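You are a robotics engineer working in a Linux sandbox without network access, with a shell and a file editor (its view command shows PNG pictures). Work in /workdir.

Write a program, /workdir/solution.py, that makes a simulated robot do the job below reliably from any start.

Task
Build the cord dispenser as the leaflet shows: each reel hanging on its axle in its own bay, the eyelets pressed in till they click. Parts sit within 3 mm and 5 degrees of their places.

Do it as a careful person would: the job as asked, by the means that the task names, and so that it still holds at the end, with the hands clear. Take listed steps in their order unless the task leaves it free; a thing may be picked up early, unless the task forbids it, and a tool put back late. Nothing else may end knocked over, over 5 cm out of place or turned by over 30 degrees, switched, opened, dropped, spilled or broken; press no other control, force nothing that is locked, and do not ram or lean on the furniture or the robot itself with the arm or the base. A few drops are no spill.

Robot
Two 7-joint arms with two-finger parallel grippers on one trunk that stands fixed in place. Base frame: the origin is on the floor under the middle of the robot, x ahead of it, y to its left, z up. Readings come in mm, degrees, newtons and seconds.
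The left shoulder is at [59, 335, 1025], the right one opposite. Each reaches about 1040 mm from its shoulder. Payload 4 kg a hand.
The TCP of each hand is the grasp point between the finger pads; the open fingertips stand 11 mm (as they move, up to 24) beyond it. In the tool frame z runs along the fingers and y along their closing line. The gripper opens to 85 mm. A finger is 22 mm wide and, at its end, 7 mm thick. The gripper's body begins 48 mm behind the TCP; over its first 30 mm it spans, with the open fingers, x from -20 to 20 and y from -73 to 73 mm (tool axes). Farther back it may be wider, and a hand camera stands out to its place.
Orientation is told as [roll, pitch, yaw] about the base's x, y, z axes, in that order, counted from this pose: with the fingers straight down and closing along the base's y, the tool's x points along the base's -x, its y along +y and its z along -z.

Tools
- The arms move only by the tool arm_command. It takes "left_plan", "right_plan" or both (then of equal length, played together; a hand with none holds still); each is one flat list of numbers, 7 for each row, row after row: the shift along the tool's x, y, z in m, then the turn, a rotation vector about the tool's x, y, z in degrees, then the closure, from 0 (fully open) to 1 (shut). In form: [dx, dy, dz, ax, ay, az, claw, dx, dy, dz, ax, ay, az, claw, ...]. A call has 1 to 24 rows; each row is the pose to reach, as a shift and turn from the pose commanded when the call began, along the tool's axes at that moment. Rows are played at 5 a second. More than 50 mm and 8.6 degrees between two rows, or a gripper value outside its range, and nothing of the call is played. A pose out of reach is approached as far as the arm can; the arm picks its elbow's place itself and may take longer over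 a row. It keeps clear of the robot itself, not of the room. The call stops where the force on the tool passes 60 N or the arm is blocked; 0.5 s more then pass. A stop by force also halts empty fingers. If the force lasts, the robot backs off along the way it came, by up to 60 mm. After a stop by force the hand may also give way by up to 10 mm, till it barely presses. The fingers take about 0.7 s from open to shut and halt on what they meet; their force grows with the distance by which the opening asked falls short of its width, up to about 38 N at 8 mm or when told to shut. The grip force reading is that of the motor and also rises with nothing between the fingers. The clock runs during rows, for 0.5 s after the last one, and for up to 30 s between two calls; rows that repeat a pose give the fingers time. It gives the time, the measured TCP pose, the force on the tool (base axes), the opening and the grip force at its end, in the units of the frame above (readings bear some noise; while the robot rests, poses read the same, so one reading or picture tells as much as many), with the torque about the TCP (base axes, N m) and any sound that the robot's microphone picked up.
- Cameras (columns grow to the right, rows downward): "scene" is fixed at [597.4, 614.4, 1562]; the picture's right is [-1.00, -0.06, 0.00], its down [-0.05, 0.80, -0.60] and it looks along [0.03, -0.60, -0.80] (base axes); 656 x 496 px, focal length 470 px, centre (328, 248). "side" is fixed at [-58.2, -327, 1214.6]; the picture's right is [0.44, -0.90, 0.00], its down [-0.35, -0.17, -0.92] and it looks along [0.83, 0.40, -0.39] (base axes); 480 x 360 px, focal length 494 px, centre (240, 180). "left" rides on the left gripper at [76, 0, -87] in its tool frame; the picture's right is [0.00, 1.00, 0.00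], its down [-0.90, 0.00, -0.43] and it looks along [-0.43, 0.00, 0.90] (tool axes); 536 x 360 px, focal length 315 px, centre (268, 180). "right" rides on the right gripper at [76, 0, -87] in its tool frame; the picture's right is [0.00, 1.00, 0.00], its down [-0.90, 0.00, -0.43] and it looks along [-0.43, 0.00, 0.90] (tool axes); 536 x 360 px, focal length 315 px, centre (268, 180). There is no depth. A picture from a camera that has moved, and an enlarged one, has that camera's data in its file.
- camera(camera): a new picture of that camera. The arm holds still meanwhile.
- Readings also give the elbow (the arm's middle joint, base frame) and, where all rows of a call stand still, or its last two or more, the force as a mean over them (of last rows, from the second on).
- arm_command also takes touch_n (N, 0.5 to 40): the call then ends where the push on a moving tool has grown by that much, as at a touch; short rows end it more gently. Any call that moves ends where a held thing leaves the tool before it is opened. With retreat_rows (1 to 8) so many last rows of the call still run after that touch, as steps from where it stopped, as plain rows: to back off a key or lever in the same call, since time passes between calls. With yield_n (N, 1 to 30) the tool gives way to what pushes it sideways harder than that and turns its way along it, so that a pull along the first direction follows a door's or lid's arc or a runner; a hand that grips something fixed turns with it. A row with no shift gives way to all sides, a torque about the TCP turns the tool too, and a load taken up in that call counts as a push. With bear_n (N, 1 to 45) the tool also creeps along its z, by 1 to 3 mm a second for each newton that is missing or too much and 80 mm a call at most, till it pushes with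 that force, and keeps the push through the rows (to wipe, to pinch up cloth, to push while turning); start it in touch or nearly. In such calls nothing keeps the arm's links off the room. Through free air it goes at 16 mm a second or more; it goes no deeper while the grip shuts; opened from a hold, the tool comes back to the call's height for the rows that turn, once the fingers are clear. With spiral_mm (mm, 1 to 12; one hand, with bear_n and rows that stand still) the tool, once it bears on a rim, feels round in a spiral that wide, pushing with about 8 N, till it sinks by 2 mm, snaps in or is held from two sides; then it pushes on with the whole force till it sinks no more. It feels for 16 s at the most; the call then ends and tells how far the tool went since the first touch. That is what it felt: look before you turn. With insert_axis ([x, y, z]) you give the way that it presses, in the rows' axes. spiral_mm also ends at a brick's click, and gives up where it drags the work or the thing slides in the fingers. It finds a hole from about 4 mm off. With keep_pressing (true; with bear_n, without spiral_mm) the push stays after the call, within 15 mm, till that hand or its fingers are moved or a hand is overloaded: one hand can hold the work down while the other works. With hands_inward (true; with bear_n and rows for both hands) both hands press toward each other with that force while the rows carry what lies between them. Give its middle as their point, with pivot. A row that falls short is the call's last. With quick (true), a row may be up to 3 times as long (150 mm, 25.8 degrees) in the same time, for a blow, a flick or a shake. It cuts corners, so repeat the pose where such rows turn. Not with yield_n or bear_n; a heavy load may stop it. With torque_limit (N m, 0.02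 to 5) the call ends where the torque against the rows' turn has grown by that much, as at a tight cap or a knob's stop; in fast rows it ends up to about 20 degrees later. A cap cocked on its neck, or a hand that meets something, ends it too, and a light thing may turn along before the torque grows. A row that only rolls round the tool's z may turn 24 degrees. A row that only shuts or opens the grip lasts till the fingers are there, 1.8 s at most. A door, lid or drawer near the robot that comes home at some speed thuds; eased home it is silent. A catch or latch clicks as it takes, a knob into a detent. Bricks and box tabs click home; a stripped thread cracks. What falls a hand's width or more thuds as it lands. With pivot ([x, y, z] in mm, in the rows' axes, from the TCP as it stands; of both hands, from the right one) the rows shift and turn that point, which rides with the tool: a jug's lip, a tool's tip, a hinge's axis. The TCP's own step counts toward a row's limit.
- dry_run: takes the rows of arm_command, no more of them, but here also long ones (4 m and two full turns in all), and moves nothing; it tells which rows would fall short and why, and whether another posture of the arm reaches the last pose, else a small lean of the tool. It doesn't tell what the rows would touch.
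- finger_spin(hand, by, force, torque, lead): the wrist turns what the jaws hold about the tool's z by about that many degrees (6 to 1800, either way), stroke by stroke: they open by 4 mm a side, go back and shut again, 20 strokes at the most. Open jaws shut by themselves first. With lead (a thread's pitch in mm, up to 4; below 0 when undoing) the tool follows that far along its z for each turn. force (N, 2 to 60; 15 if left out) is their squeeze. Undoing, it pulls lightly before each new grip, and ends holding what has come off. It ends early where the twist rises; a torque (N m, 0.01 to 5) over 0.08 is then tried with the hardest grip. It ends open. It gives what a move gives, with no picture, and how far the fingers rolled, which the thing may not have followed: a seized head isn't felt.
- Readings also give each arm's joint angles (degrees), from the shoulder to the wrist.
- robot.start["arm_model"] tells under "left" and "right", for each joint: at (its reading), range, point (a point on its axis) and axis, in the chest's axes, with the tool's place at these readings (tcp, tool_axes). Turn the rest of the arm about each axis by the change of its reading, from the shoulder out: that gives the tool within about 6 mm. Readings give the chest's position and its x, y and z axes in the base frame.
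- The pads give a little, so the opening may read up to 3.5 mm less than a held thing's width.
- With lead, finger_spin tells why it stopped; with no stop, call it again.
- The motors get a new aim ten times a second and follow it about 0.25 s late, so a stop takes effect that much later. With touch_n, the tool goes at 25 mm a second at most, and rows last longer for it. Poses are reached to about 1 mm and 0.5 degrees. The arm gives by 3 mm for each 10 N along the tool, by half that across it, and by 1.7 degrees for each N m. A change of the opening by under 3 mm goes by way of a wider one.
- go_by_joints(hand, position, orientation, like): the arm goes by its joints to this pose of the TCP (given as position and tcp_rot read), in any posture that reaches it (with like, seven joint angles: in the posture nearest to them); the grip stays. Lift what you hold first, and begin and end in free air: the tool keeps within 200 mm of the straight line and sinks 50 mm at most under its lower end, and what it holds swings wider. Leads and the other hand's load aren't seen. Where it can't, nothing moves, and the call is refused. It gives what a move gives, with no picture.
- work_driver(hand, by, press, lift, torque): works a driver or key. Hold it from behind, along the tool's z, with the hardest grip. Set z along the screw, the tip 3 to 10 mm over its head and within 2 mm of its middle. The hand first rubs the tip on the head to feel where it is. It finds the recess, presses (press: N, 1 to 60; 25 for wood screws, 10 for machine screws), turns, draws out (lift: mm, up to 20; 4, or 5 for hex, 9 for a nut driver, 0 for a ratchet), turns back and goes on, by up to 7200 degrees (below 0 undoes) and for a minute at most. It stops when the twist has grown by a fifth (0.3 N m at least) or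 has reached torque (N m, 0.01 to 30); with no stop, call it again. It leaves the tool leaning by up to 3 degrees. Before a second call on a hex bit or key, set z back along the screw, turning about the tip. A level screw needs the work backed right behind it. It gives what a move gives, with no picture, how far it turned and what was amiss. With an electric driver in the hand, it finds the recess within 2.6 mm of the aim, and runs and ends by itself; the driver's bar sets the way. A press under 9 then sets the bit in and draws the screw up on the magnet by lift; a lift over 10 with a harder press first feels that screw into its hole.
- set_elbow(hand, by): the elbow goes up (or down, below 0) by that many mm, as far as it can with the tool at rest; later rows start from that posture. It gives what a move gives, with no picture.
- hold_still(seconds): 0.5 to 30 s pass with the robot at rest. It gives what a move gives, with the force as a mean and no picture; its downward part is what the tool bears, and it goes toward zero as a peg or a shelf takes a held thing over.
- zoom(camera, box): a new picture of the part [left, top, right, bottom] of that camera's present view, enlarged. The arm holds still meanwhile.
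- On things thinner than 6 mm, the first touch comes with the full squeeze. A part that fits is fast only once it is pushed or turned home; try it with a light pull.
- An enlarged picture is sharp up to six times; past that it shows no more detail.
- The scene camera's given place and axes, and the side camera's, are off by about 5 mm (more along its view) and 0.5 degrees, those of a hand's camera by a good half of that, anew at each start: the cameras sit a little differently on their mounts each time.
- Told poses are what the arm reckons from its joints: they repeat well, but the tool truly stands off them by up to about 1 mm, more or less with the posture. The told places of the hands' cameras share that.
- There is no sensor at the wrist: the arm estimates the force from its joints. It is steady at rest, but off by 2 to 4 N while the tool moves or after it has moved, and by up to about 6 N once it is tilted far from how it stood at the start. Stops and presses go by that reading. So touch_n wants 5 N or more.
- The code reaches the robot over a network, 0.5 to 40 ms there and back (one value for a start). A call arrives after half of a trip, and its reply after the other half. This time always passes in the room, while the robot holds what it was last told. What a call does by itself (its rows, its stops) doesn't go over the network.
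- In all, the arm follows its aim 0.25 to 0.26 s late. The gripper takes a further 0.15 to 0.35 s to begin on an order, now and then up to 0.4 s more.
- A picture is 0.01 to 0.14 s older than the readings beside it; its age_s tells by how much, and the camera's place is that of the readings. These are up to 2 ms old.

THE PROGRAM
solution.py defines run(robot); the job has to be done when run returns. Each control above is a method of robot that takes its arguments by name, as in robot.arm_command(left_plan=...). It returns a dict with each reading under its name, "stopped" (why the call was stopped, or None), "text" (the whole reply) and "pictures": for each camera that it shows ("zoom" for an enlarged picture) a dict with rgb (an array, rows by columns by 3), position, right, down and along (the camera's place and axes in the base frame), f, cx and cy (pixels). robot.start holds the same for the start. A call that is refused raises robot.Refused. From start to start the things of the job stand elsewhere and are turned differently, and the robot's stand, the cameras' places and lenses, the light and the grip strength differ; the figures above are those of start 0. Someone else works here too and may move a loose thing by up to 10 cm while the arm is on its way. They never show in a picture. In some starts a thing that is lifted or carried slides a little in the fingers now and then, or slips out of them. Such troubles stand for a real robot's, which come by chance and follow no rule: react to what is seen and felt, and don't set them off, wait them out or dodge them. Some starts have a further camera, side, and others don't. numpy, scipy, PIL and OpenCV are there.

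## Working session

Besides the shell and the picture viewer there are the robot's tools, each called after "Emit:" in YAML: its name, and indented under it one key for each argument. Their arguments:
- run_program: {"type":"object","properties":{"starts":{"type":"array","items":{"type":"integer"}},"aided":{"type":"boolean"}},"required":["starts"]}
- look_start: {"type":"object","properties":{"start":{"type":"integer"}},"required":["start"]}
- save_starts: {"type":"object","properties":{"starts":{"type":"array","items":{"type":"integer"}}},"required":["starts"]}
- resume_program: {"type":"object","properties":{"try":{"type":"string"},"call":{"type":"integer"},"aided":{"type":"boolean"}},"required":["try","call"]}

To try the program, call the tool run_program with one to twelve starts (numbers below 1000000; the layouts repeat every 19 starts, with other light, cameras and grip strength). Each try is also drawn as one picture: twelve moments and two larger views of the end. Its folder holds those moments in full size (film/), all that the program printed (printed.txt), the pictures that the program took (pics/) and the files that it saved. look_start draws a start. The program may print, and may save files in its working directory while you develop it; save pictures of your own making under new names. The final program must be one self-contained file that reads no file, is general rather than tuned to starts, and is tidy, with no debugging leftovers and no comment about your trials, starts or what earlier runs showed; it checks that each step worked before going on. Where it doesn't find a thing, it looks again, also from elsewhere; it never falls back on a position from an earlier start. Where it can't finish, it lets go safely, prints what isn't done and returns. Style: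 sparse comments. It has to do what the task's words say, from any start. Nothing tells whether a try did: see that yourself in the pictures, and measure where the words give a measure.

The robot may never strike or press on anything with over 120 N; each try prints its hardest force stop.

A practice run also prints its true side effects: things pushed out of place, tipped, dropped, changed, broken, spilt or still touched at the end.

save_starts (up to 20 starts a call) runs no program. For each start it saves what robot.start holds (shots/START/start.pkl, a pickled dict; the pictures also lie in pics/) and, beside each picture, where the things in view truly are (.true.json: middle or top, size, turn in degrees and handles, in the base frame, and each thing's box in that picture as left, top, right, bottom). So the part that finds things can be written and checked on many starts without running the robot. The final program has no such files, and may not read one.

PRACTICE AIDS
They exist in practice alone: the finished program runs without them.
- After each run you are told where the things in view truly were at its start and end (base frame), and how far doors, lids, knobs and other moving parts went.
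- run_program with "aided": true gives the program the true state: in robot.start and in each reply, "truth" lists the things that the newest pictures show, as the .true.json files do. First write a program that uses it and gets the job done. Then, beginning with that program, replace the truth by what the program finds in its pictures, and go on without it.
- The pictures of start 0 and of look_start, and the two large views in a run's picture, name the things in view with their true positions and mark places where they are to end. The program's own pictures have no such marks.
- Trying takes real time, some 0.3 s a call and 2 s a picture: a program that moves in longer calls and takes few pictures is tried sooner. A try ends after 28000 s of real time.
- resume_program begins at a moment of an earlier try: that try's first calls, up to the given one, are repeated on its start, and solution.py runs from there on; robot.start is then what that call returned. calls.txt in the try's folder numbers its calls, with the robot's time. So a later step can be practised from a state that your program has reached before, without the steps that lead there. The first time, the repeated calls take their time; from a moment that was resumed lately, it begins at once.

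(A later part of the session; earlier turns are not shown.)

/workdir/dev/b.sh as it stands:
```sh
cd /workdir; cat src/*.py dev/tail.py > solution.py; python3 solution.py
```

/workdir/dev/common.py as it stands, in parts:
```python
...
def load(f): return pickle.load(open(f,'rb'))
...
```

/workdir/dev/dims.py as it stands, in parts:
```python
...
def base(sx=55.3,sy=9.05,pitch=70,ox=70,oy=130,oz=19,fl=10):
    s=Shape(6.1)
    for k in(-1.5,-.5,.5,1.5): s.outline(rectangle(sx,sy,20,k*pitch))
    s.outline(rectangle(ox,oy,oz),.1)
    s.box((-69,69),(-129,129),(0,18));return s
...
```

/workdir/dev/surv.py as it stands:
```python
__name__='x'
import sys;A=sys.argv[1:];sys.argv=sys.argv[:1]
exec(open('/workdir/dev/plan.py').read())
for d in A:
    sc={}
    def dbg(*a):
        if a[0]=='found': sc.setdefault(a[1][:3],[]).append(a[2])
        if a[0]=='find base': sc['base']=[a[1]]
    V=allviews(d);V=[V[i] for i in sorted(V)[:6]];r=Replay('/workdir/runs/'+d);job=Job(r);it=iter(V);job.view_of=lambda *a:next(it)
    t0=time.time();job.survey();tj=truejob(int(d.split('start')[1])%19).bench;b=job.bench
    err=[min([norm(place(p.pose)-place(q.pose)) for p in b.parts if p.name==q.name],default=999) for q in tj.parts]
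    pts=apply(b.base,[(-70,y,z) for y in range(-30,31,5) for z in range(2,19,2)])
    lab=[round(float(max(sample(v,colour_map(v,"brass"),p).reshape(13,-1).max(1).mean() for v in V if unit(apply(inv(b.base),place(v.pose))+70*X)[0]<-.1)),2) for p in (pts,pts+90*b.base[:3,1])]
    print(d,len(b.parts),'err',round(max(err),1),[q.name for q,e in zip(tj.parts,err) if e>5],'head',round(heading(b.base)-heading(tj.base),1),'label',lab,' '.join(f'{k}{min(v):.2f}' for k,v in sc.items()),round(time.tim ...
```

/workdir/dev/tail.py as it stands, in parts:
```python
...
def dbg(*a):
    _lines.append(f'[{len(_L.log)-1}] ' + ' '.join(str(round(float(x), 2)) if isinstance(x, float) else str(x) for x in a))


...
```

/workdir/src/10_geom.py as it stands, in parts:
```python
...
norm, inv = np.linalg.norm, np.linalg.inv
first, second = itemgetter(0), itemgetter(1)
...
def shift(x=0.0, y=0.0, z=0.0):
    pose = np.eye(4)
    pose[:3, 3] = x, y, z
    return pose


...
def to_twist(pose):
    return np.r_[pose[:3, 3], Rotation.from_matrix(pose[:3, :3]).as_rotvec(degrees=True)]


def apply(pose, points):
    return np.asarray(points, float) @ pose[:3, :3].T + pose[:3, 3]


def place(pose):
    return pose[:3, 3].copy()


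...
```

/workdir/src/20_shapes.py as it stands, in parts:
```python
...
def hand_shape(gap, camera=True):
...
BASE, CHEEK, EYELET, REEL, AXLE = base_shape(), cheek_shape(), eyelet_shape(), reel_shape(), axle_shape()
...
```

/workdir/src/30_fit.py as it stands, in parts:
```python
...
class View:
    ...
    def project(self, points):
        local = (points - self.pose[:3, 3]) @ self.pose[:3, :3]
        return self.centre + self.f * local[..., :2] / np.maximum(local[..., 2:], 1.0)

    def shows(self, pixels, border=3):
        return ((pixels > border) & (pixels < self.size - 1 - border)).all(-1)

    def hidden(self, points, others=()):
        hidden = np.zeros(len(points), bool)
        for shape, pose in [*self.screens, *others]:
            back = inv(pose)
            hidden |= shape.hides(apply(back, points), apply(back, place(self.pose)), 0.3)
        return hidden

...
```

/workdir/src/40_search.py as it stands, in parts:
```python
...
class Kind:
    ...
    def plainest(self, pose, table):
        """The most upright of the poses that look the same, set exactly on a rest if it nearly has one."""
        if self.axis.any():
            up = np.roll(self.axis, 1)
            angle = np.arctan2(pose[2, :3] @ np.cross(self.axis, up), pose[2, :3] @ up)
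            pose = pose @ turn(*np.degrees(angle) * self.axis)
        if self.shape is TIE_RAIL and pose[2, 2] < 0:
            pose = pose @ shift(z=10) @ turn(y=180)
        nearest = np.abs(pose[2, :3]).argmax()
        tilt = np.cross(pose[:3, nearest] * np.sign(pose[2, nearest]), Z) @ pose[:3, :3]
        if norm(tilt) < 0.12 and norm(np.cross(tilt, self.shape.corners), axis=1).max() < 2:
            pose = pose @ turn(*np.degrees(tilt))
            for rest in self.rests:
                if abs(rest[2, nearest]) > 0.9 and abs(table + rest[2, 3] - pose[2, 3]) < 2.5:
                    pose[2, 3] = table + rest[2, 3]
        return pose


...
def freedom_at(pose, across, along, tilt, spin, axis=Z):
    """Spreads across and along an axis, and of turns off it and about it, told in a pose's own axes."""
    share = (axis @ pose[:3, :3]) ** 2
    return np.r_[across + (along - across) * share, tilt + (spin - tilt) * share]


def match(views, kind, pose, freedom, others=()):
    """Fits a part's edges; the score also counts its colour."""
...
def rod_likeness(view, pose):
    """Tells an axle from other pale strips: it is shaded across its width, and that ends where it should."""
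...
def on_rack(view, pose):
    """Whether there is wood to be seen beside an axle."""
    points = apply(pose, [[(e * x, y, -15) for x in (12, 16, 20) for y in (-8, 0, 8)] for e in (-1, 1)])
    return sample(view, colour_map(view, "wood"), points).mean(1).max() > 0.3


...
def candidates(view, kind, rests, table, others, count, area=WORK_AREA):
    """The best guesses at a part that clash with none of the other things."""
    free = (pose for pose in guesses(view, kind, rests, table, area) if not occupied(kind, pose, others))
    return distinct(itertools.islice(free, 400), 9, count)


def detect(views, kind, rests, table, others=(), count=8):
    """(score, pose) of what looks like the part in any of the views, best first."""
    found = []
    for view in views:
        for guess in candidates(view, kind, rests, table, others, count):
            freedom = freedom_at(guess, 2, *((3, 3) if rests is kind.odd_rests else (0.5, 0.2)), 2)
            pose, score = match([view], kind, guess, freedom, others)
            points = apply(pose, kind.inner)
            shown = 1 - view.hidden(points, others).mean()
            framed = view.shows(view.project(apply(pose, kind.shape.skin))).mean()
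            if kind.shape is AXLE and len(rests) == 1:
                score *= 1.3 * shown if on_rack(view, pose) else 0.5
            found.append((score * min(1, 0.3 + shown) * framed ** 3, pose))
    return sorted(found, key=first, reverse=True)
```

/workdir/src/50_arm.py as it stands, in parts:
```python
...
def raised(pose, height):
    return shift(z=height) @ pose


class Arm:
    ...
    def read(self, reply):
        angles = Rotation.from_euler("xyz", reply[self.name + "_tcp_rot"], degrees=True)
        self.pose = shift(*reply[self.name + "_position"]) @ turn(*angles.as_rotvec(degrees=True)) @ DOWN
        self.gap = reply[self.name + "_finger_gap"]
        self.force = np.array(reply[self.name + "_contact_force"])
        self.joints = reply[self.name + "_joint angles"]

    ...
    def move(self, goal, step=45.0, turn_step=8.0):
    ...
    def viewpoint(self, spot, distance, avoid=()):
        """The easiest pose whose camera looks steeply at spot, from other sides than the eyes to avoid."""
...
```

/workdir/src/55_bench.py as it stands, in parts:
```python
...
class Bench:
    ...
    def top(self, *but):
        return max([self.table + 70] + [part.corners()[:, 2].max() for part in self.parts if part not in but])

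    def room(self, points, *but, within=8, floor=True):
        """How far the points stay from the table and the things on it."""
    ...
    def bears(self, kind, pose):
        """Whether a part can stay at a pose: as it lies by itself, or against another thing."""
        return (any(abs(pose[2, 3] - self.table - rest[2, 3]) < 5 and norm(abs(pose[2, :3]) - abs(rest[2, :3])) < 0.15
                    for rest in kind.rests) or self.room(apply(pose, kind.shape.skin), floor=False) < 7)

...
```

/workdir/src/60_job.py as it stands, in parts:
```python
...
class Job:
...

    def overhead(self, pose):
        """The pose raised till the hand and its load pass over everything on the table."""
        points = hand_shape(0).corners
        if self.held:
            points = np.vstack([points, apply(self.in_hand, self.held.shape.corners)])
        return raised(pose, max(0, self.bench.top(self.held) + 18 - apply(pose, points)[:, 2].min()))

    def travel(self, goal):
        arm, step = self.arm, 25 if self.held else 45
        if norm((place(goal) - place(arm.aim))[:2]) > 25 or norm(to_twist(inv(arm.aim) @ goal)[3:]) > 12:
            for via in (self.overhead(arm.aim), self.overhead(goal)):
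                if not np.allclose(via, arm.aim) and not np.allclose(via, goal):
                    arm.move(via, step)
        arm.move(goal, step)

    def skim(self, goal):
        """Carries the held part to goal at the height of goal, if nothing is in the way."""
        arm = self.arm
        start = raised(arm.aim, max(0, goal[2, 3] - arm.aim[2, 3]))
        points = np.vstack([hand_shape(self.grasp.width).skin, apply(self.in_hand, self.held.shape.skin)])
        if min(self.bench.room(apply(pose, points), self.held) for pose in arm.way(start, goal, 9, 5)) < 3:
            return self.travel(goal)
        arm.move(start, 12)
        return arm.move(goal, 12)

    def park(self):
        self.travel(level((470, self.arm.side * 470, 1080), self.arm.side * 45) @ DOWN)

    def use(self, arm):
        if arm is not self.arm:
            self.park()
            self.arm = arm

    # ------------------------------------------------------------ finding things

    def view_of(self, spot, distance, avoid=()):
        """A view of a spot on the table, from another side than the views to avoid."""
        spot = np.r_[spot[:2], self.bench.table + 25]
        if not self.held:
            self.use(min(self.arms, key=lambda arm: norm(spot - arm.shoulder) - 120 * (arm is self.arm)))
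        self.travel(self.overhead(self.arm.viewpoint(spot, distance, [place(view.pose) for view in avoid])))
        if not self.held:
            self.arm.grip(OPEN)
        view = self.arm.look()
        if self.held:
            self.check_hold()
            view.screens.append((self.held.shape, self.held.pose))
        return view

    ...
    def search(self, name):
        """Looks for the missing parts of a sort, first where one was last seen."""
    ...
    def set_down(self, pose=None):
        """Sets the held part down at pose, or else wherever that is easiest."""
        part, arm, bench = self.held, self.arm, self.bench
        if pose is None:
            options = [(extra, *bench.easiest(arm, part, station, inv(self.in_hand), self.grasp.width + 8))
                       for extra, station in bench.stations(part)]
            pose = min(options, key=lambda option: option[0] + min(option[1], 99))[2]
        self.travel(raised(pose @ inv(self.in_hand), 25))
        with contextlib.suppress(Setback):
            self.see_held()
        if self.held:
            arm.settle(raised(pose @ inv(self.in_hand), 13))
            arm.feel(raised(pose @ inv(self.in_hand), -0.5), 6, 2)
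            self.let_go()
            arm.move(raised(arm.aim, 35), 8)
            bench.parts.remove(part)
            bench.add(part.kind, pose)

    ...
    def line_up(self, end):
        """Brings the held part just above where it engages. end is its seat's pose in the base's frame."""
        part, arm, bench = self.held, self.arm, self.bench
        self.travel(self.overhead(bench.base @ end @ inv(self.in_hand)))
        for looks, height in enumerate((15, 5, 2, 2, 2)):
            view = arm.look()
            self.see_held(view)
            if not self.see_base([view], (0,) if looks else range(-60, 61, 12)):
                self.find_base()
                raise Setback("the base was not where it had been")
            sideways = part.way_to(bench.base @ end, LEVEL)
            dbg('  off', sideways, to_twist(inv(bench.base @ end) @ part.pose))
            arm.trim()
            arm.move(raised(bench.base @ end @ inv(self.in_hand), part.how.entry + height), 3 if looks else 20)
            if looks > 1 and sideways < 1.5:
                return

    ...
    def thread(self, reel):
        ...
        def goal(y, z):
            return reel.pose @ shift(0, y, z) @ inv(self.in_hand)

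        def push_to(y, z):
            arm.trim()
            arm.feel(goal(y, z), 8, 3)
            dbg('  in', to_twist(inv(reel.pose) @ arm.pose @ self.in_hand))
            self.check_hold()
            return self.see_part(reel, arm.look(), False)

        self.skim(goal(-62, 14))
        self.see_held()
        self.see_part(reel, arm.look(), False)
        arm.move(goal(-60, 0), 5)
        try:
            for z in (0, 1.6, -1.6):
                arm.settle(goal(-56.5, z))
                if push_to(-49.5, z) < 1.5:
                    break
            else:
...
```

```bash
cd /workdir && python3 - <<'E'
p='src/40_search.py';s=open(p).read()
old=s[s.index('def detect('):]
new='''def in_sight(view, kind, pose, others):
    """How wholly a view shows a part, from 0 to 1."""
    shown = 1 - view.hidden(apply(pose, kind.inner), others).mean()
    framed = view.shows(view.project(apply(pose, kind.shape.skin))).mean()
    return min(1, shown + 0.3 * (kind.shape is not AXLE)) * framed ** 3


def detect(views, kind, rests, table, others=(), count=8):
    """(score, pose) of what looks like the part in all the views that show its place, best first."""
    found = []
    for view in views:
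        for guess in candidates(view, kind, rests, table, others, count):
            freedom = freedom_at(guess, 2, *((3, 3) if rests is kind.odd_rests else (0.5, 0.2)), 2)
            pose, score = match([view], kind, guess, freedom, others)
            score *= in_sight(view, kind, pose, others)
            if kind.shape is AXLE and len(rests) == 1:
                score *= 1.3 if on_rack(view, pose) else 0.5
            if score > kind.good:
                score = np.mean([score] + [match([other], kind, pose, freedom, others)[1] for other in views
                                           if other is not view and in_sight(other, kind, pose, others) > 0.9])
            found.append((score, pose))
    return sorted(found, key=first, reverse=True)
'''
s=s.replace(old,new)
s=s.replace('''                    pose[2, 3] = table + rest[2, 3]
        return pose''','''                    pose[2, 3] = table + rest[2, 3]
        return shift(z=max(0, table - apply(pose, self.shape.corners)[:, 2].min())) @ pose''')
open(p,'w').write(s)
E
sh dev/b.sh; (python3 dev/surv.py 009_start4 009_start7 009_start8 010_start13 2>&1 | tail -4 > /tmp/a.txt & python3 dev/surv.py 008_start0 009_start1 009_start3 009_start5 2>&1 | tail -4; wait; cat /tmp/a.txt); python3 - <<'E'
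import cv2,glob,numpy as np
ims=[cv2.imread(glob.glob(f'/workdir/shots/{s}/pics/*scene.png')[0])[60:496,60:560] for s in (2,9,14,17)]
cv2.imwrite('/workdir/pics/a.png',np.vstack([np.hstack(ims[:2]),np.hstack(ims[2:])]))
E
```

```text
008_start0 15 err 1.9 [] head 0.0 label [0.4, 0.02] base0.82 che0.64 tie0.78 gui0.77 eye0.67 red0.78 yel0.74 blu0.79 axl0.53 48
009_start1 15 err 2.5 [] head -0.0 label [0.46, 0.02] base0.79 che0.69 tie0.64 gui0.64 eye0.67 red0.64 yel0.65 blu0.63 axl0.62 54
009_start3 15 err 2.0 [] head -0.4 label [0.5, 0.02] base0.81 che0.66 tie0.78 gui0.74 eye0.67 red0.75 yel0.71 blu0.74 axl0.49 47
009_start5 15 err 1.4 [] head 0.0 label [0.47, 0.02] base0.79 che0.67 tie0.61 gui0.60 eye0.68 red0.63 yel0.58 blu0.64 axl0.60 55
009_start4 15 err 2.8 [] head -0.5 label [0.39, 0.02] base0.77 che0.66 tie0.61 gui0.59 eye0.67 red0.58 yel0.51 blu0.61 axl0.63 45
009_start7 15 err 2.1 [] head 0.1 label [0.4, 0.02] base0.64 che0.73 tie0.82 gui0.75 eye0.73 red0.74 yel0.60 blu0.79 axl0.59 50
009_start8 15 err 3.4 [] head 0.1 label [0.73, 0.01] base0.79 che0.70 tie0.62 gui0.60 eye0.71 red0.55 yel0.55 blu0.59 axl0.61 41
010_start13 15 err 2.4 [] head 0.3 label [0.59, 0.02] base0.83 che0.70 tie0.71 gui0.73 eye0.71 red0.71 yel0.61 blu0.75 axl0.54 41
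```

View /workdir/pics/a.png

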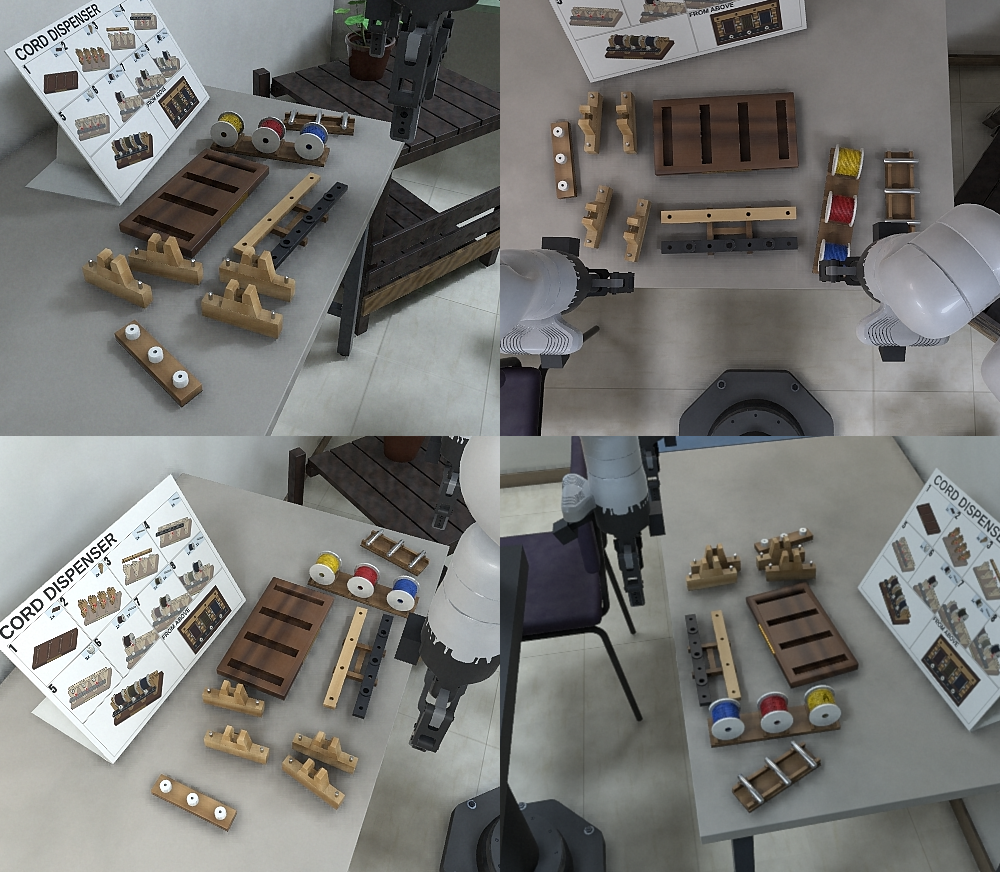

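```bash
cd /workdir && python3 - <<'E'
p='src/60_job.py';s=open(p).read()
old=s[s.index('    def overhead('):s.index('    def park(')]
new='''    def overhead(self, pose):
        """The pose raised till the hand passes over everything on the table."""
        return raised(pose, max(0, self.bench.top(self.held) + 18 - apply(pose, hand_shape(0).corners)[:, 2].min()))

    def travel(self, goal):
        arm = self.arm
        if norm((place(goal) - place(arm.aim))[:2]) > 25 or norm(to_twist(inv(arm.aim) @ goal)[3:]) > 12:
            for via in (self.overhead(arm.aim), self.overhead(goal)):
                if not np.allclose(via, arm.aim) and not np.allclose(via, goal):
                    arm.move(via)
        arm.move(goal)

    def carry(self, goal):
        """Takes the held part to over goal, no higher than the things on the way require."""
        arm, height = self.arm, self.arm.aim[2, 3]
        points = np.vstack([hand_shape(self.grasp.width).skin, apply(self.in_hand, self.held.shape.skin)])

        def at_height(pose):
            return raised(pose, height - pose[2, 3])

        def free(pose):
            return self.bench.room(apply(at_height(pose), points) - 8 * Z, self.held, within=11) > 10

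        # What stands far back is first drawn forward, away from the leaflet.
        behind = arm.aim[0, 3] - max(goal[0, 3], self.bench.base[0, 3] + 30)
        for end in [shift(-behind) @ arm.aim] * int(behind > 30) + [goal]:
            way = [arm.aim, *arm.way(arm.aim, end, 8, 3)]
            for k, pose in enumerate(way):
                if not free(pose):
                    if k > 2:
                        arm.move(at_height(way[k - 2]), 20)
                    while not all(map(free, way[k:k + 8])):
                        height += 6
                    arm.move(at_height(arm.aim), 20)
            arm.move(at_height(end), 20)

'''
s=s.replace(old,new)
s=s.replace('''        if not self.held:
            self.use(min(self.arms, key=lambda arm: norm(spot - arm.shoulder) - 120 * (arm is self.arm)))
        self.travel(self.overhead(self.arm.viewpoint(spot, distance, [place(view.pose) for view in avoid])))
''','''        if self.held:
            self.arm.move(raised(self.overhead(raised(self.arm.aim, -60)), 60), 20)
        else:
            self.use(min(self.arms, key=lambda arm: norm(spot - arm.shoulder) - 120 * (arm is self.arm)))
        self.travel(self.overhead(self.arm.viewpoint(spot, distance, [place(view.pose) for view in avoid])))
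''')
s=s.replace('''        self.travel(raised(pose @ inv(self.in_hand), 25))
''','''        self.carry(pose @ inv(self.in_hand))
        arm.move(raised(pose @ inv(self.in_hand), 25), 20)
''')
s=s.replace("        self.travel(self.overhead(bench.base @ end @ inv(self.in_hand)))\n","        self.carry(bench.base @ end @ inv(self.in_hand))\n")
s=s.replace("        self.skim(goal(-62, 14))\n","        self.carry(goal(-68, 0))\n        arm.move(goal(-64, 14), 12)\n")
s=s.replace("            arm.move(at_height(end), 20)\n","            arm.move(at_height(end), 20)\n            dbg('  carried', height - self.bench.table)\n")
open(p,'w').write(s)
E
sh dev/b.sh 2>&1 | tail -3
```

```text
(no output)
```

Emit:
run_program:
  starts: [9,10,14,15,17,18]
  aided: true

```text
start 9: the program ran to its end; ended at 588 s after 414 calls; force stops 0; side effects: none; picture: runs/013_start9/film.png
truly, at the start (base frame, mm): dispenser base middle [764.0, 49.0, 750.0], turned -86.0 degrees; side cheek middle [586.0, 200.0, 775.0], turned -101.0 degrees; side cheek middle [609.0, 271.0, 775.0], turned -101.0 degrees; side cheek middle [783.0, 225.0, 775.0], turned -85.0 degrees; side cheek middle [782.0, 290.0, 775.0], turned -91.0 degrees; steel axle middle [604.0, -270.0, 761.0], turned 180.0 degrees; red reel middle [625.0, -159.0, 776.0], turned 171.0 degrees; steel axle middle [659.0, -270.0, 761.0], turned 180.0 degrees; yellow reel middle [709.0, -171.0, 776.0], turned 171.0 degrees; steel axle middle [714.0, -270.0, 761.0], turned 180.0 degrees; blue reel middle [541.0, -146.0, 776.0], turned 171.0 degrees; guide rail middle [560.0, 36.0, 759.0], turned -88.0 degrees; tie rail middle [614.0, 39.0, 757.0], turned -88.0 degrees; cord eyelet middle [665.0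, 336.0, 755.0], turned -81.0 degrees; cord eyelet middle [714.0, 344.0, 755.0], turned -81.0 degrees; cord eyelet middle [764.0, 351.0, 755.0], turned -81.0 degrees
truly, at the end (base frame, mm): dispenser base middle [764.0, 49.0, 750.0], turned -86.0 degrees; side cheek middle [762.0, 83.0, 783.0], turned -86.0 degrees; side cheek middle [767.0, 14.0, 783.0], turned -86.0 degrees; side cheek middle [758.0, 153.0, 783.0], turned -86.0 degrees; side cheek middle [772.0, -56.0, 783.0], turned -86.0 degrees; steel axle middle [769.0, -22.0, 804.0], turned -176.0 degrees; red reel middle [761.0, 118.0, 803.0], turned 4.0 degrees; steel axle middle [765.0, 50.0, 804.0], turned -177.0 degrees; yellow reel middle [764.0, 49.0, 803.0], turned -177.0 degrees; steel axle middle [760.0, 119.0, 804.0], turned -176.0 degrees; blue reel middle [769.0, -21.0, 803.0], turned -176.0 degrees; guide rail middle [719.0, 45.0, 785.0], turned -86.0 degrees; tie rail middle [809.0, 52.0, 783.0], turned -86.0 degrees; cord eyelet middle [724.0, -25.0, 793.0], turned -85.0 degrees; cord eyelet middle [715.0, 115.0, 793.0], turned -98.0 degrees; cord eyelet middle [719.0, 45.0, 793.0], turned -110.0 degrees

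start 10: the program ran to its end; ended at 636 s after 435 calls; force stops 0; side effects: none; picture: runs/013_start10/film.png
truly, at the start (base frame, mm): dispenser base middle [761.0, 32.0, 750.0], turned -107.0 degrees; side cheek middle [569.0, 164.0, 775.0], turned -85.0 degrees; side cheek middle [622.0, 215.0, 775.0], turned -84.0 degrees; side cheek middle [764.0, 232.0, 775.0], turned -89.0 degrees; side cheek middle [753.0, 286.0, 775.0], turned -83.0 degrees; steel axle middle [658.0, -305.0, 761.0], turned -172.0 degrees; red reel middle [690.0, -171.0, 776.0], turned 175.0 degrees; steel axle middle [713.0, -297.0, 761.0], turned -172.0 degrees; yellow reel middle [775.0, -178.0, 776.0], turned 175.0 degrees; steel axle middle [767.0, -289.0, 761.0], turned -172.0 degrees; blue reel middle [605.0, -164.0, 776.0], turned 175.0 degrees; guide rail middle [558.0, 13.0, 759.0], turned -91.0 degrees; tie rail middle [612.0, 12.0, 757.0], turned -91.0 degrees; cord eyelet middle [583.0, 375.0, 755.0], turned -96.0 degrees; cord eyelet middle [632.0, 369.0, 755.0], turned -96.0 degrees; cord eyelet middle [682.0, 364.0, 755.0], turned -96.0 degrees
truly, at the end (base frame, mm): dispenser base middle [761.0, 32.0, 750.0], turned -107.0 degrees; side cheek middle [730.0, -69.0, 783.0], turned -107.0 degrees; side cheek middle [751.0, -2.0, 783.0], turned -107.0 degrees; side cheek middle [771.0, 65.0, 783.0], turned -107.0 degrees; side cheek middle [792.0, 132.0, 783.0], turned -107.0 degrees; steel axle middle [741.0, -35.0, 804.0], turned 163.0 degrees; red reel middle [782.0, 99.0, 803.0], turned 163.0 degrees; steel axle middle [782.0, 98.0, 804.0], turned 163.0 degrees; yellow reel middle [761.0, 32.0, 803.0], turned 163.0 degrees; steel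 axle middle [761.0, 32.0, 804.0], turned 163.0 degrees; blue reel middle [740.0, -35.0, 803.0], turned 163.0 degrees; guide rail middle [717.0, 45.0, 785.0], turned -107.0 degrees; tie rail middle [804.0, 19.0, 783.0], turned -107.0 degrees; cord eyelet middle [697.0, -22.0, 793.0], turned -112.0 degrees; cord eyelet middle [717.0, 45.0, 793.0], turned -105.0 degrees; cord eyelet middle [738.0, 112.0, 793.0], turned -114.0 degrees

start 14: the program ran to its end; ended at 177 s after 115 calls; force stops 0; side effects: none; picture: runs/013_start14/film.png
truly, at the start (base frame, mm): dispenser base middle [748.0, 26.0, 750.0], turned -92.0 degrees; side cheek middle [579.0, 231.0, 775.0], turned -91.0 degrees; side cheek middle [580.0, 285.0, 775.0], turned -105.0 degrees; side cheek middle [762.0, 202.0, 775.0], turned -83.0 degrees; side cheek middle [719.0, 279.0, 775.0], turned -85.0 degrees; steel axle middle [544.0, -276.0, 761.0], turned 163.0 degrees; red reel middle [631.0, -155.0, 776.0], turned 178.0 degrees; steel axle middle [596.0, -292.0, 761.0], turned 163.0 degrees; yellow reel middle [716.0, -158.0, 776.0], turned 178.0 degrees; steel axle middle [649.0, -307.0, 761.0], turned 163.0 degrees; blue reel middle [546.0, -153.0, 776.0], turned 178.0 degrees; guide rail middle [553.0, 22.0, 759.0], turned -87.0 degrees; tie rail middle [607.0, 25.0, 757.0], turned -87.0 degrees; cord eyelet middle [695.0, 390.0, 755.0], turned -92.0 degrees; cord eyelet middle [745.0, 388.0, 755.0], turned -92.0 degrees; cord eyelet middle [795.0, 386.0, 755.0], turned -92.0 degrees
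truly, at the end (base frame, mm): dispenser base middle [748.0, 26.0, 750.0], turned -92.0 degrees; side cheek middle [579.0, 231.0, 775.0], turned -91.0 degrees; side cheek middle [580.0, 285.0, 775.0], turned -105.0 degrees; side cheek middle [762.0, 202.0, 775.0], turned -83.0 degrees; side cheek middle [718.0, 278.0, 775.0], turned -85.0 degrees; steel axle middle [544.0, -276.0, 761.0], turned 163.0 degrees; red reel middle [631.0, -155.0, 776.0], turned 178.0 degrees; steel axle middle [596.0, -292.0, 761.0], turned 163.0 degrees; yellow reel middle [716.0, -158.0, 776.0], turned 178.0 degrees; steel axle middle [649.0, -307.0, 761.0], turned 163.0 degrees; blue reel middle [546.0, -153.0, 776.0], turned 178.0 degrees; guide rail middle [553.0, 22.0, 759.0], turned -87.0 degrees; tie rail middle [607.0, 25.0, 757.0], turned -87.0 degrees; cord eyelet middle [695.0, 390.0, 755.0], turned -92.0 degrees; cord eyelet middle [745.0, 388.0, 755.0], turned -92.0 degrees; cord eyelet middle [795.0, 386.0, 755.0], turned -92.0 degrees
Giving up: the left arm stopped: out of reach. Not mounted: cheek, cheek, cheek, cheek, tie rail, guide rail, eyelet, eyelet, eyelet, red reel, yellow reel, blue reel

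start 15: the program ran to its end; ended at 620 s after 375 calls; force stops 0; side effects: none; picture: runs/013_start15/film.png
truly, at the start (base frame, mm): dispenser base middle [733.0, 43.0, 750.0], turned -89.0 degrees; side cheek middle [612.0, 214.0, 775.0], turned -86.0 degrees; side cheek middle [569.0, 278.0, 775.0], turned -84.0 degrees; side cheek middle [798.0, 222.0, 775.0], turned -96.0 degrees; side cheek middle [769.0, 287.0, 775.0], turned -85.0 degrees; steel axle middle [593.0, -280.0, 761.0], turned -153.0 degrees; red reel middle [618.0, -144.0, 776.0], turned 180.0 degrees; steel axle middle [642.0, -255.0, 761.0], turned -153.0 degrees; yellow reel middle [703.0, -145.0, 776.0], turned 180.0 degrees; steel axle middle [691.0, -230.0, 761.0], turned -153.0 degrees; blue reel middle [533.0, -144.0, 776.0], turned 180.0 degrees; guide rail middle [551.0, 58.0, 759.0], turned -88.0 degrees; tie rail middle [605.0, 60.0, 757.0], turned -88.0 degrees; cord eyelet middle [654.0, 354.0, 755.0], turned -87.0 degrees; cord eyelet middle [704.0, 356.0, 755.0], turned -87.0 degrees; cord eyelet middle [754.0, 358.0, 755.0], turned -87.0 degrees
truly, at the end (base frame, mm): dispenser base middle [733.0, 43.0, 750.0], turned -89.0 degrees; side cheek middle [734.0, 8.0, 783.0], turned -88.0 degrees; side cheek middle [732.0, 78.0, 783.0], turned -89.0 degrees; side cheek middle [731.0, 148.0, 783.0], turned -89.0 degrees; side cheek middle [735.0, -62.0, 783.0], turned -89.0 degrees; steel axle middle [733.0, 43.0, 804.0], turned -179.0 degrees; red reel middle [732.0, 114.0, 803.0], turned -178.0 degrees; steel axle middle [642.0, -255.0, 761.0], turned -153.0 degrees; yellow reel middle [733.0, 44.0, 803.0], turned -179.0 degrees; steel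 axle middle [732.0, 114.0, 804.0], turned -179.0 degrees; blue reel middle [533.0, -144.0, 776.0], turned 180.0 degrees; guide rail middle [687.0, 42.0, 785.0], turned -89.0 degrees; tie rail middle [778.0, 44.0, 783.0], turned -89.0 degrees; cord eyelet middle [686.0, 112.0, 793.0], turned -107.0 degrees; cord eyelet middle [689.0, -28.0, 793.0], turned -107.0 degrees; cord eyelet middle [687.0, 42.0, 793.0], turned -108.0 degrees
Giving up: the axle is out of reach. Not mounted: blue reel

start 17: the program ran to its end; ended at 575 s after 412 calls; force stops 0; side effects: none; picture: runs/013_start17/film.png
truly, at the start (base frame, mm): dispenser base middle [735.0, 35.0, 750.0], turned -81.0 degrees; side cheek middle [583.0, 229.0, 775.0], turned -86.0 degrees; side cheek middle [598.0, 272.0, 775.0], turned -90.0 degrees; side cheek middle [758.0, 218.0, 775.0], turned -96.0 degrees; side cheek middle [746.0, 269.0, 775.0], turned -84.0 degrees; steel axle middle [575.0, -313.0, 761.0], turned -154.0 degrees; red reel middle [642.0, -179.0, 776.0], turned 179.0 degrees; steel axle middle [624.0, -289.0, 761.0], turned -154.0 degrees; yellow reel middle [727.0, -181.0, 776.0], turned 179.0 degrees; steel axle middle [674.0, -265.0, 761.0], turned -154.0 degrees; blue reel middle [557.0, -177.0, 776.0], turned 179.0 degrees; guide rail middle [525.0, -1.0, 759.0], turned -90.0 degrees; tie rail middle [579.0, -1.0, 757.0], turned -90.0 degrees; cord eyelet middle [721.0, 331.0, 755.0], turned -76.0 degrees; cord eyelet middle [769.0, 343.0, 755.0], turned -76.0 degrees; cord eyelet middle [817.0, 355.0, 755.0], turned -76.0 degrees
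truly, at the end (base frame, mm): dispenser base middle [735.0, 35.0, 750.0], turned -81.0 degrees; side cheek middle [752.0, -68.0, 783.0], turned -81.0 degrees; side cheek middle [741.0, 1.0, 783.0], turned -81.0 degrees; side cheek middle [718.0, 139.0, 783.0], turned -81.0 degrees; side cheek middle [729.0, 70.0, 783.0], turned -81.0 degrees; steel axle middle [747.0, -33.0, 804.0], turned -171.0 degrees; red reel middle [724.0, 104.0, 803.0], turned 9.0 degrees; yellow reel middle [734.0, 35.0, 803.0], turned -171.0 degrees; blue reel middle [747.0, -33.0, 803.0], turned -171.0 degrees; guide rail middle [690.0, 28.0, 785.0], turned -81.0 degrees; tie rail middle [779.0, 43.0, 783.0], turned -81.0 degrees; cord eyelet middle [702.0, -41.0, 793.0], turned -121.0 degrees; cord eyelet middle [690.0, 28.0, 793.0], turned -103.0 degrees; cord eyelet middle [679.0, 97.0, 793.0], turned -107.0 degrees; axle rest middle [624.0, -289.0, 750.0], turned -64.0 degrees

start 18: the program ran to its end; ended at 351 s after 179 calls; force stops 0; side effects: none; picture: runs/013_start18/film.png
truly, at the start (base frame, mm): dispenser base middle [750.0, 25.0, 750.0], turned -102.0 degrees; side cheek middle [618.0, 210.0, 775.0], turned -87.0 degrees; side cheek middle [625.0, 262.0, 775.0], turned -93.0 degrees; side cheek middle [778.0, 217.0, 775.0], turned -88.0 degrees; side cheek middle [767.0, 264.0, 775.0], turned -85.0 degrees; steel axle middle [578.0, -302.0, 761.0], turned -175.0 degrees; red reel middle [686.0, -177.0, 776.0], turned -174.0 degrees; steel axle middle [632.0, -297.0, 761.0], turned -175.0 degrees; yellow reel middle [771.0, -168.0, 776.0], turned -174.0 degrees; steel axle middle [687.0, -293.0, 761.0], turned -175.0 degrees; blue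 reel middle [602.0, -186.0, 776.0], turned -174.0 degrees; guide rail middle [558.0, 22.0, 759.0], turned -92.0 degrees; tie rail middle [612.0, 20.0, 757.0], turned -92.0 degrees; cord eyelet middle [578.0, 333.0, 755.0], turned -82.0 degrees; cord eyelet middle [628.0, 340.0, 755.0], turned -82.0 degrees; cord eyelet middle [677.0, 347.0, 755.0], turned -82.0 degrees
truly, at the end (base frame, mm): dispenser base middle [750.0, 25.0, 750.0], turned -102.0 degrees; side cheek middle [742.0, -9.0, 783.0], turned -102.0 degrees; side cheek middle [728.0, -78.0, 783.0], turned -102.0 degrees; side cheek middle [757.0, 59.0, 783.0], turned -102.0 degrees; side cheek middle [772.0, 128.0, 783.0], turned -102.0 degrees; steel axle middle [578.0, -302.0, 761.0], turned -175.0 degrees; red reel middle [686.0, -177.0, 776.0], turned -174.0 degrees; steel axle middle [632.0, -297.0, 761.0], turned -175.0 degrees; yellow reel middle [771.0, -168.0, 776.0], turned -174.0 degrees; steel axle middle [687.0, -293.0, 761.0], turned -175.0 degrees; blue reel middle [602.0, -186.0, 776.0], turned -174.0 degrees; guide rail middle [611.0, 26.0, 759.0], turned -94.0 degrees; tie rail middle [794.0, 15.0, 783.0], turned -102.0 degrees; cord eyelet middle [578.0, 333.0, 755.0], turned -82.0 degrees; cord eyelet middle [628.0, 340.0, 755.0], turned -82.0 degrees; cord eyelet middle [677.0, 347.0, 755.0], turned -82.0 degrees
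Giving up: the guide rail is out of reach. Not mounted: guide rail, eyelet, eyelet, eyelet, red reel, yellow reel, blue reel
```

```bash
cd /workdir && cat > dev/sum.py <<'E'
import sys,re,glob
for d in sys.argv[1:]:
    print('==',d);cur='';seen={}
    def out(l):
        k=re.sub(r'^\[\d+\]','',l)[:40];seen[k]=seen.get(k,0)+1
        if seen[k]<=2: print(cur,'|',l)
    for l in open(d+'/dbg.txt'):
        l=re.sub(r'\s+',' ',l.rstrip())
        if ' plan ' in l: cur=l.split()[2]
        m=re.search(r'(held|see \D*|result) (\S+) \[(.*?)\]',l)
        if m:
            lim=1.9 if m.group(1)=='held' else 4
            if m.group(1)=='result':
                if float(l.split()[-1])>3 or float(m.group(2))<.45: out(l[:90])
            elif max(abs(float(x)) for x in m.group(3).split())>lim or float(m.group(2))<.45: out(l[:90])
        elif 'TEXT' in l:
            if 'snap' not in l: out(l.replace('the force on the tool changed by as much as was asked','TOUCH').split(';')[0][:95])
        elif 'SETBACK' in l or 'Error' in l or 'examine' in l or 'rearrange' in l or 'DROP' in l: out(l[:110])
E
python3 dev/sum.py runs/013_* 2>&1 | tail -70
```

```text
== runs/013_start10
tie | [128] held 0.78 [ 0.37 -0.75 0.64 -0.79 -9.23 -0.29] gap 23.2
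tie | [129] TEXT ['left hand out of reach, approached as far as the arm can: row 2 (row 2: joint 4 at
tie | [130] TEXT ['left hand out of reach, approached as far as the arm can: row 1 (row 1: joint 4 at
tie | [131] SETBACK the left arm stopped: out of reach
tie | [163] result 0.68 [ 0.16 0.03 2.18 -0.81 -2.43 -0.06] 4.32
guide | [179] held 0.74 [ 0.77 1.4 -2.41 0.02 -4.23 0.05] gap 22.9
eyelet | [204] held 0.81 [ 1.98 0.03 -1.83 0.23 0.03 -0. ] gap 18.0
eyelet | [253] held 0.83 [ 2. 0.02 -1.35 0.22 -0.01 -0. ] gap 17.7
axle | [270] see axle 0.42 [ 0.1 1.46 -0.08 0.04 0. 0.5 ] [ 712.73 -297.35 760.92] 0.94
axle | [383] see axle 0.44 [ 0.85 0.28 -0.06 0.04 0. 0.47] [ 658.75 -305.4 760.94] 0.87
== runs/013_start14
cheek | [27] TEXT ['left hand out of reach, approached as far as the arm can: row 11 (row 11: joint 1 a
cheek | [28] TEXT ['left hand out of reach, approached as far as the arm can: row 1 (row 1: joint 1 at 
cheek | [29] SETBACK the left arm stopped: out of reach
cheek | [32] SETBACK the left arm stopped: out of reach
== runs/013_start15
cheek | [56] TEXT ["stopped in row 9 (left hand): TOUCH
cheek | [121] examine tie rail 0.35 [ 578.52 -160.58 751.19 55.6 -56.31 76.8 ] True
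cheek | [128] examine tie rail 0.31 [ 606.2 -163.08 750.6 69.42 69.2 -69.42] True
cheek | [138] examine tie rail 0.82 [604.62 60.76 752. 0. -0. 1.63] True
guide | [175] held 0.75 [-0.08 1.04 -2.31 0.3 0.21 0.2 ] gap 22.1
eyelet | [252] held 0.8 [ 0.38 0. -2.92 -0.02 0.03 0. ] gap 17.7
axle | [268] see axle 0.43 [-0.06 0.2 -0.05 0.04 -0. -0.69] [ 690.64 -228.9 760.95] 0.9
axle | [374] SETBACK the axle is out of reach
axle | [374] SETBACK the axle is out of reach
== runs/013_start17
tie | [135] result 0.71 [-0.38 -1.11 1.54 -0.58 -3.37 -0.3 ] 3.87
axle | [303] see axle 0.4 [ 0.44 -0.1 -0.01 0.01 -0. 0.85] [ 624.63 -289.09 760.99] 0.77
== runs/013_start18
cheek | [48] SETBACK something has slipped out of the left hand
cheek | [48] SETBACK the cheek has slipped out of the fingers
cheek | [49] TEXT ['stopped in row 1 (left hand): the held thing left the tool
cheek | [49] SETBACK the left arm stopped: stopped in row 1 (left hand): the held thing left the tool; the commanded p
cheek | [59] examine cheek 0.7 [619.26 210.34 740. 0. -0. 2.83] True
cheek | [123] TEXT ["stopped in row 9 (left hand): TOUCH
tie | [144] held 0.86 [ 0.11 -0.26 -0.06 -0.2 -1.92 -0.02] gap 23.6
tie | [155] result 0.71 [-0.11 -1.18 2.99 0.05 -1.94 -0.11] 3.67
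guide | [168] SETBACK something has slipped out of the left hand
guide | [168] SETBACK the guide rail has slipped out of the fingers
guide | [169] TEXT ['stopped in row 1 (left hand): the held thing left the tool
guide | [169] SETBACK the left arm stopped: stopped in row 1 (left hand): the held thing left the tool; the commanded 
guide | [178] examine guide rail 0.74 [610.7 26.03 761.48 179.9 -6.09 0.01] True
guide | [178] SETBACK the guide rail is out of reach
guide | [178] SETBACK the guide rail is out of reach
== runs/013_start9
cheek | [34] TEXT ["stopped in row 9 (left hand): TOUCH
cheek | [81] TEXT ["stopped in row 9 (left hand): TOUCH
cheek | [82] TEXT ["stopped in row 6 (left hand): TOUCH
cheek | [93] result 0.67 [-2.21 -0.36 0.29 -0.12 1.79 0.27] 3.01
tie | [137] TEXT ["stopped in row 8 (left hand): TOUCH
tie | [143] result 0.59 [-0.7 -1.02 6.17 -1.48 -4.91 -0.47] 10.47
yellow | [349] held 0.58 [-0.39 -0.01 -4.1 -0.06 0. 0.26] gap 45.9
```

```bash
cd /workdir && grep -h "^\[2[0-7]\]" runs/013_start14/dbg.txt | tr -s ' ' | cut -c1-330 | tail -5; grep -h "plan\|tie" runs/013_start14/dbg.txt | head -3| tr -s ' '; grep -h "^\[12[0-9]\]" runs/013_start10/dbg.txt | tr -s ' ' | cut -c1-300 | tail -5;  grep "found.*rail" runs/013_start15/dbg.txt; python3 - <<'E' 2>&1 | tail -30
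import pickle
L=pickle.load(open('/workdir/runs/013_start14/log.pkl','rb'))
print(L[0][2]['arm_model']['left']['range'])
for i,(n,k,o) in enumerate(L[:29]):
    if i==0 or 'left_plan' in k: print(i,o['left_position'],o['left_tcp_rot'],o['left_joint angles'],o['left_elbow'])
L=pickle.load(open('/workdir/runs/013_start18/log.pkl','rb'))
for i in (46,47,48,49,166,167,168,169):
    n,k,o=L[i];print(i,len(k.get('left_plan',[]))//7,o['time_s'],o['left_position'],o['left_finger_gap'])
E
```

```text
[22] see cheek 0.63 [ 0.44 0.39 -0.06 -0.02 -0.03 0.12] [717.9 278.25 739.94] 0.9
[24] gap 18.0 [-0.1 0.1 -0.7] [ 0.2 0.25 -0.19 -0.03 0.17 -0.16]
[27] TEXT ['left hand out of reach, approached as far as the arm can: row 11 (row 11: joint 1 at its end (1 is at the shoulder); short by 14.0 mm and 0.0 degrees)']
[18] plan cheek left 2.14 (array([717.5 , 277.82, 740. ]), array([ 1.86, -19.91, 0. ]), array([552.02, 43.98, 125.16]), array([702.35, 65.94, 130.31]))
[42] plan cheek left 2.14 (array([717.5 , 277.82, 740. ]), array([ 1.86, -19.91, 0. ]), array([552.02, 43.98, 125.16]), array([702.35, 65.94, 130.31]))
[67] plan cheek left 2.14 (array([717.5 , 277.82, 740. ]), array([ 1.86, -19.91, 0. ]), array([552.02, 43.98, 125.16]), array([702.35, 65.94, 130.31]))
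[127] carried 125.35
[128] held 0.78 [ 0.37 -0.75 0.64 -0.79 -9.23 -0.29] gap 23.2
[128] base 0.71 [760.93 31.38 739.28 0.16 -0.01 -17.15]
[128] off 1.8 [ 0.08 0.57 67.65 -1.08 -9.15 0.03]
[129] TEXT ['left hand out of reach, approached as far as the arm can: row 2 (row 2: joint 4 at its end (1 is at the shoulder); short by 7.0 mm and 2.0 degrees)']
[18] found guide rail 0.65 [549.19  58.4  751.88  -0.05  -0.09   1.66]
[[-175.0, 175.0], [-126.0, 126.0], [-175.0, 175.0], [2.0, 145.0], [-175.0, 175.0], [-117.0, 117.0], [-175.0, 175.0]]
0 [466.8, 278.9, 1078.1] [-0.2, 0.1, 0.0] [136.2, -44.5, 79.7, 86.4, 44.2, 99.8, 128.9] [277.1, 522.9, 1328.9]
5 [469.5, 471.1, 1079.9] [0.0, 0.0, 45.2] [113.2, -43.8, 84.6, 82.0, 44.3, 99.5, 113.3] [182.9, 589.0, 1333.0]
15 [595.8, 287.2, 999.7] [0.1, -0.2, 43.4] [149.9, -52.5, 100.9, 70.9, 51.4, 93.3, 98.3] [352.0, 484.0, 1286.2]
17 [727.8, 264.8, 986.4] [-13.7, -8.1, 58.1] [157.8, -56.4, 107.5, 60.9, 61.2, 79.5, 88.0] [385.9, 448.0, 1263.0]
19 [713.9, 277.6, 853.5] [-0.1, -19.9, 5.7] [152.3, -64.4, 109.0, 82.0, 78.4, 65.1, 122.2] [400.0, 493.1, 1212.0]
20 [713.7, 278.1, 849.3] [-0.2, -19.9, 5.7] [152.2, -64.7, 109.2, 82.2, 78.7, 64.7, 121.9] [400.8, 494.2, 1210.0]
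21 [713.6, 277.7, 849.4] [-0.2, -19.9, 5.4] [152.2, -64.8, 109.1, 82.3, 78.7, 64.7, 122.2] [401.0, 494.1, 1209.0]
23 [714.7, 277.7, 799.5] [0.1, -20.3, 5.3] [152.8, -68.5, 112.3, 84.5, 84.0, 60.7, 118.2] [413.1, 494.9, 1184.0]
24 [714.6, 277.7, 799.6] [0.0, -20.2, 5.3] [152.8, -68.5, 112.3, 84.5, 83.9, 60.7, 118.2] [413.1, 496.0, 1183.9]
25 [714.3, 278.1, 814.0] [0.1, -20.2, 5.3] [152.5, -67.5, 111.3, 84.0, 82.7, 61.9, 119.2] [408.9, 496.1, 1192.1]
26 [714.1, 278.0, 892.0] [0.0, -20.2, 5.3] [151.9, -62.0, 106.1, 80.1, 76.0, 68.5, 124.8] [392.1, 492.1, 1228.1]
27 [729.3, 85.7, 890.7] [0.4, -20.2, 1.7] [175.6, -73.5, 93.4, 62.9, 91.5, 84.8, 119.5] [460.9, 349.0, 1149.9]
28 [728.6, 85.7, 891.0] [0.2, -20.2, 1.7] [175.4, -74.2, 91.9, 63.2, 92.7, 85.6, 119.4] [462.9, 350.0, 1145.9]
46 3 89.1 [614.4, 210.6, 800.7] 18.0
47 3 90.3 [614.6, 209.8, 814.6] 18.0
48 4 91.7 [615.1, 210.0, 838.2] 0.0
49 1 92.4 [615.2, 209.7, 838.2] 0.0
166 3 270.6 [558.2, 21.9, 787.5] 22.0
167 1 271.4 [558.0, 22.1, 792.7] 22.0
168 5 273.0 [612.8, 27.1, 793.1] 0.0
169 6 273.8 [612.8, 27.1, 793.8] 0.0
```

```bash
cd /workdir && python3 - <<'E' 2>&1 | tail -40
import pickle,glob,numpy as np
for s in range(19):
    o=pickle.load(open(f'shots/{s}/start.pkl','rb'));print(s,*[' '.join(str(round(v)) for v in o[n+'_joint angles'])+' |' for n in('left','right')])
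m=o['arm_model']['left'];print(np.round(m['axis'][0],2),np.round(o['arm_model']['right']['axis'][0],2))
for d in ('012_start0','013_start9'):
  L=pickle.load(open(f'runs/{d}/log.pkl','rb'))
  for n in('left','right'):
    print(d,n,[o[n+'_joint angles'] for _,k,o in L if n+'_plan' in k and abs(abs(o[n+'_position'][1])-470)<3][::2])
E
```

```text
0 -7 28 -38 81 17 77 148 | -11 18 -46 87 13 81 144 |
1 -24 24 -53 81 19 84 152 | -2 34 -41 78 22 76 141 |
2 -14 11 -39 90 7 81 154 | -4 32 -41 79 21 76 142 |
3 -14 19 -33 82 10 82 160 | -20 34 -57 88 29 74 139 |
4 -8 27 -38 82 16 77 150 | -24 31 -64 79 28 87 142 |
5 -2 19 -21 80 7 82 161 | -18 30 -53 84 25 78 143 |
6 -3 19 -21 81 7 81 161 | -18 29 -53 80 23 82 145 |
7 -14 27 -41 90 18 70 150 | -13 30 -49 80 22 80 144 |
8 -8 22 -27 89 10 72 159 | -18 30 -55 80 24 82 144 |
9 -18 33 -53 88 27 72 141 | -7 32 -45 78 22 79 142 |
10 -4 18 -40 84 12 82 144 | -21 33 -62 82 29 82 139 |
11 -32 28 -63 88 25 80 147 | -8 34 -45 82 24 74 141 |
12 2 14 -27 88 7 80 151 | 5 20 -32 80 10 83 142 |
13 -10 24 -34 85 14 76 154 | -10 31 -49 76 23 83 142 |
14 136 -44 80 86 44 100 129 | 0 31 -36 77 18 78 144 |
15 -20 26 -46 91 19 71 151 | -6 34 -45 82 24 74 140 |
16 -30 25 -58 85 21 82 151 | -26 33 -66 82 30 84 140 |
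17 -10 23 -31 90 12 70 157 | 3 21 -37 81 13 82 140 |
18 -21 28 -50 90 22 73 148 | 4 22 -35 84 12 78 140 |
[ 0.  0. -1.] [0. 0. 1.]
012_start0 left [[-36.2, 18.5, -24.4, 79.7, 7.5, 83.3, 146.9]]
012_start0 right [[-37.8, 18.8, -26.7, 79.5, 8.1, 83.6, 146.2]]
013_start9 left [[-48.4, 22.0, -43.9, 79.2, 14.9, 84.5, 140.3], [-48.2, 21.9, -44.4, 79.0, 15.5, 85.2, 139.5]]
013_start9 right [[-39.5, 19.1, -29.4, 79.8, 9.4, 83.4, 145.2], [-41.1, 19.8, -32.1, 79.1, 10.3, 83.8, 144.9]]
```

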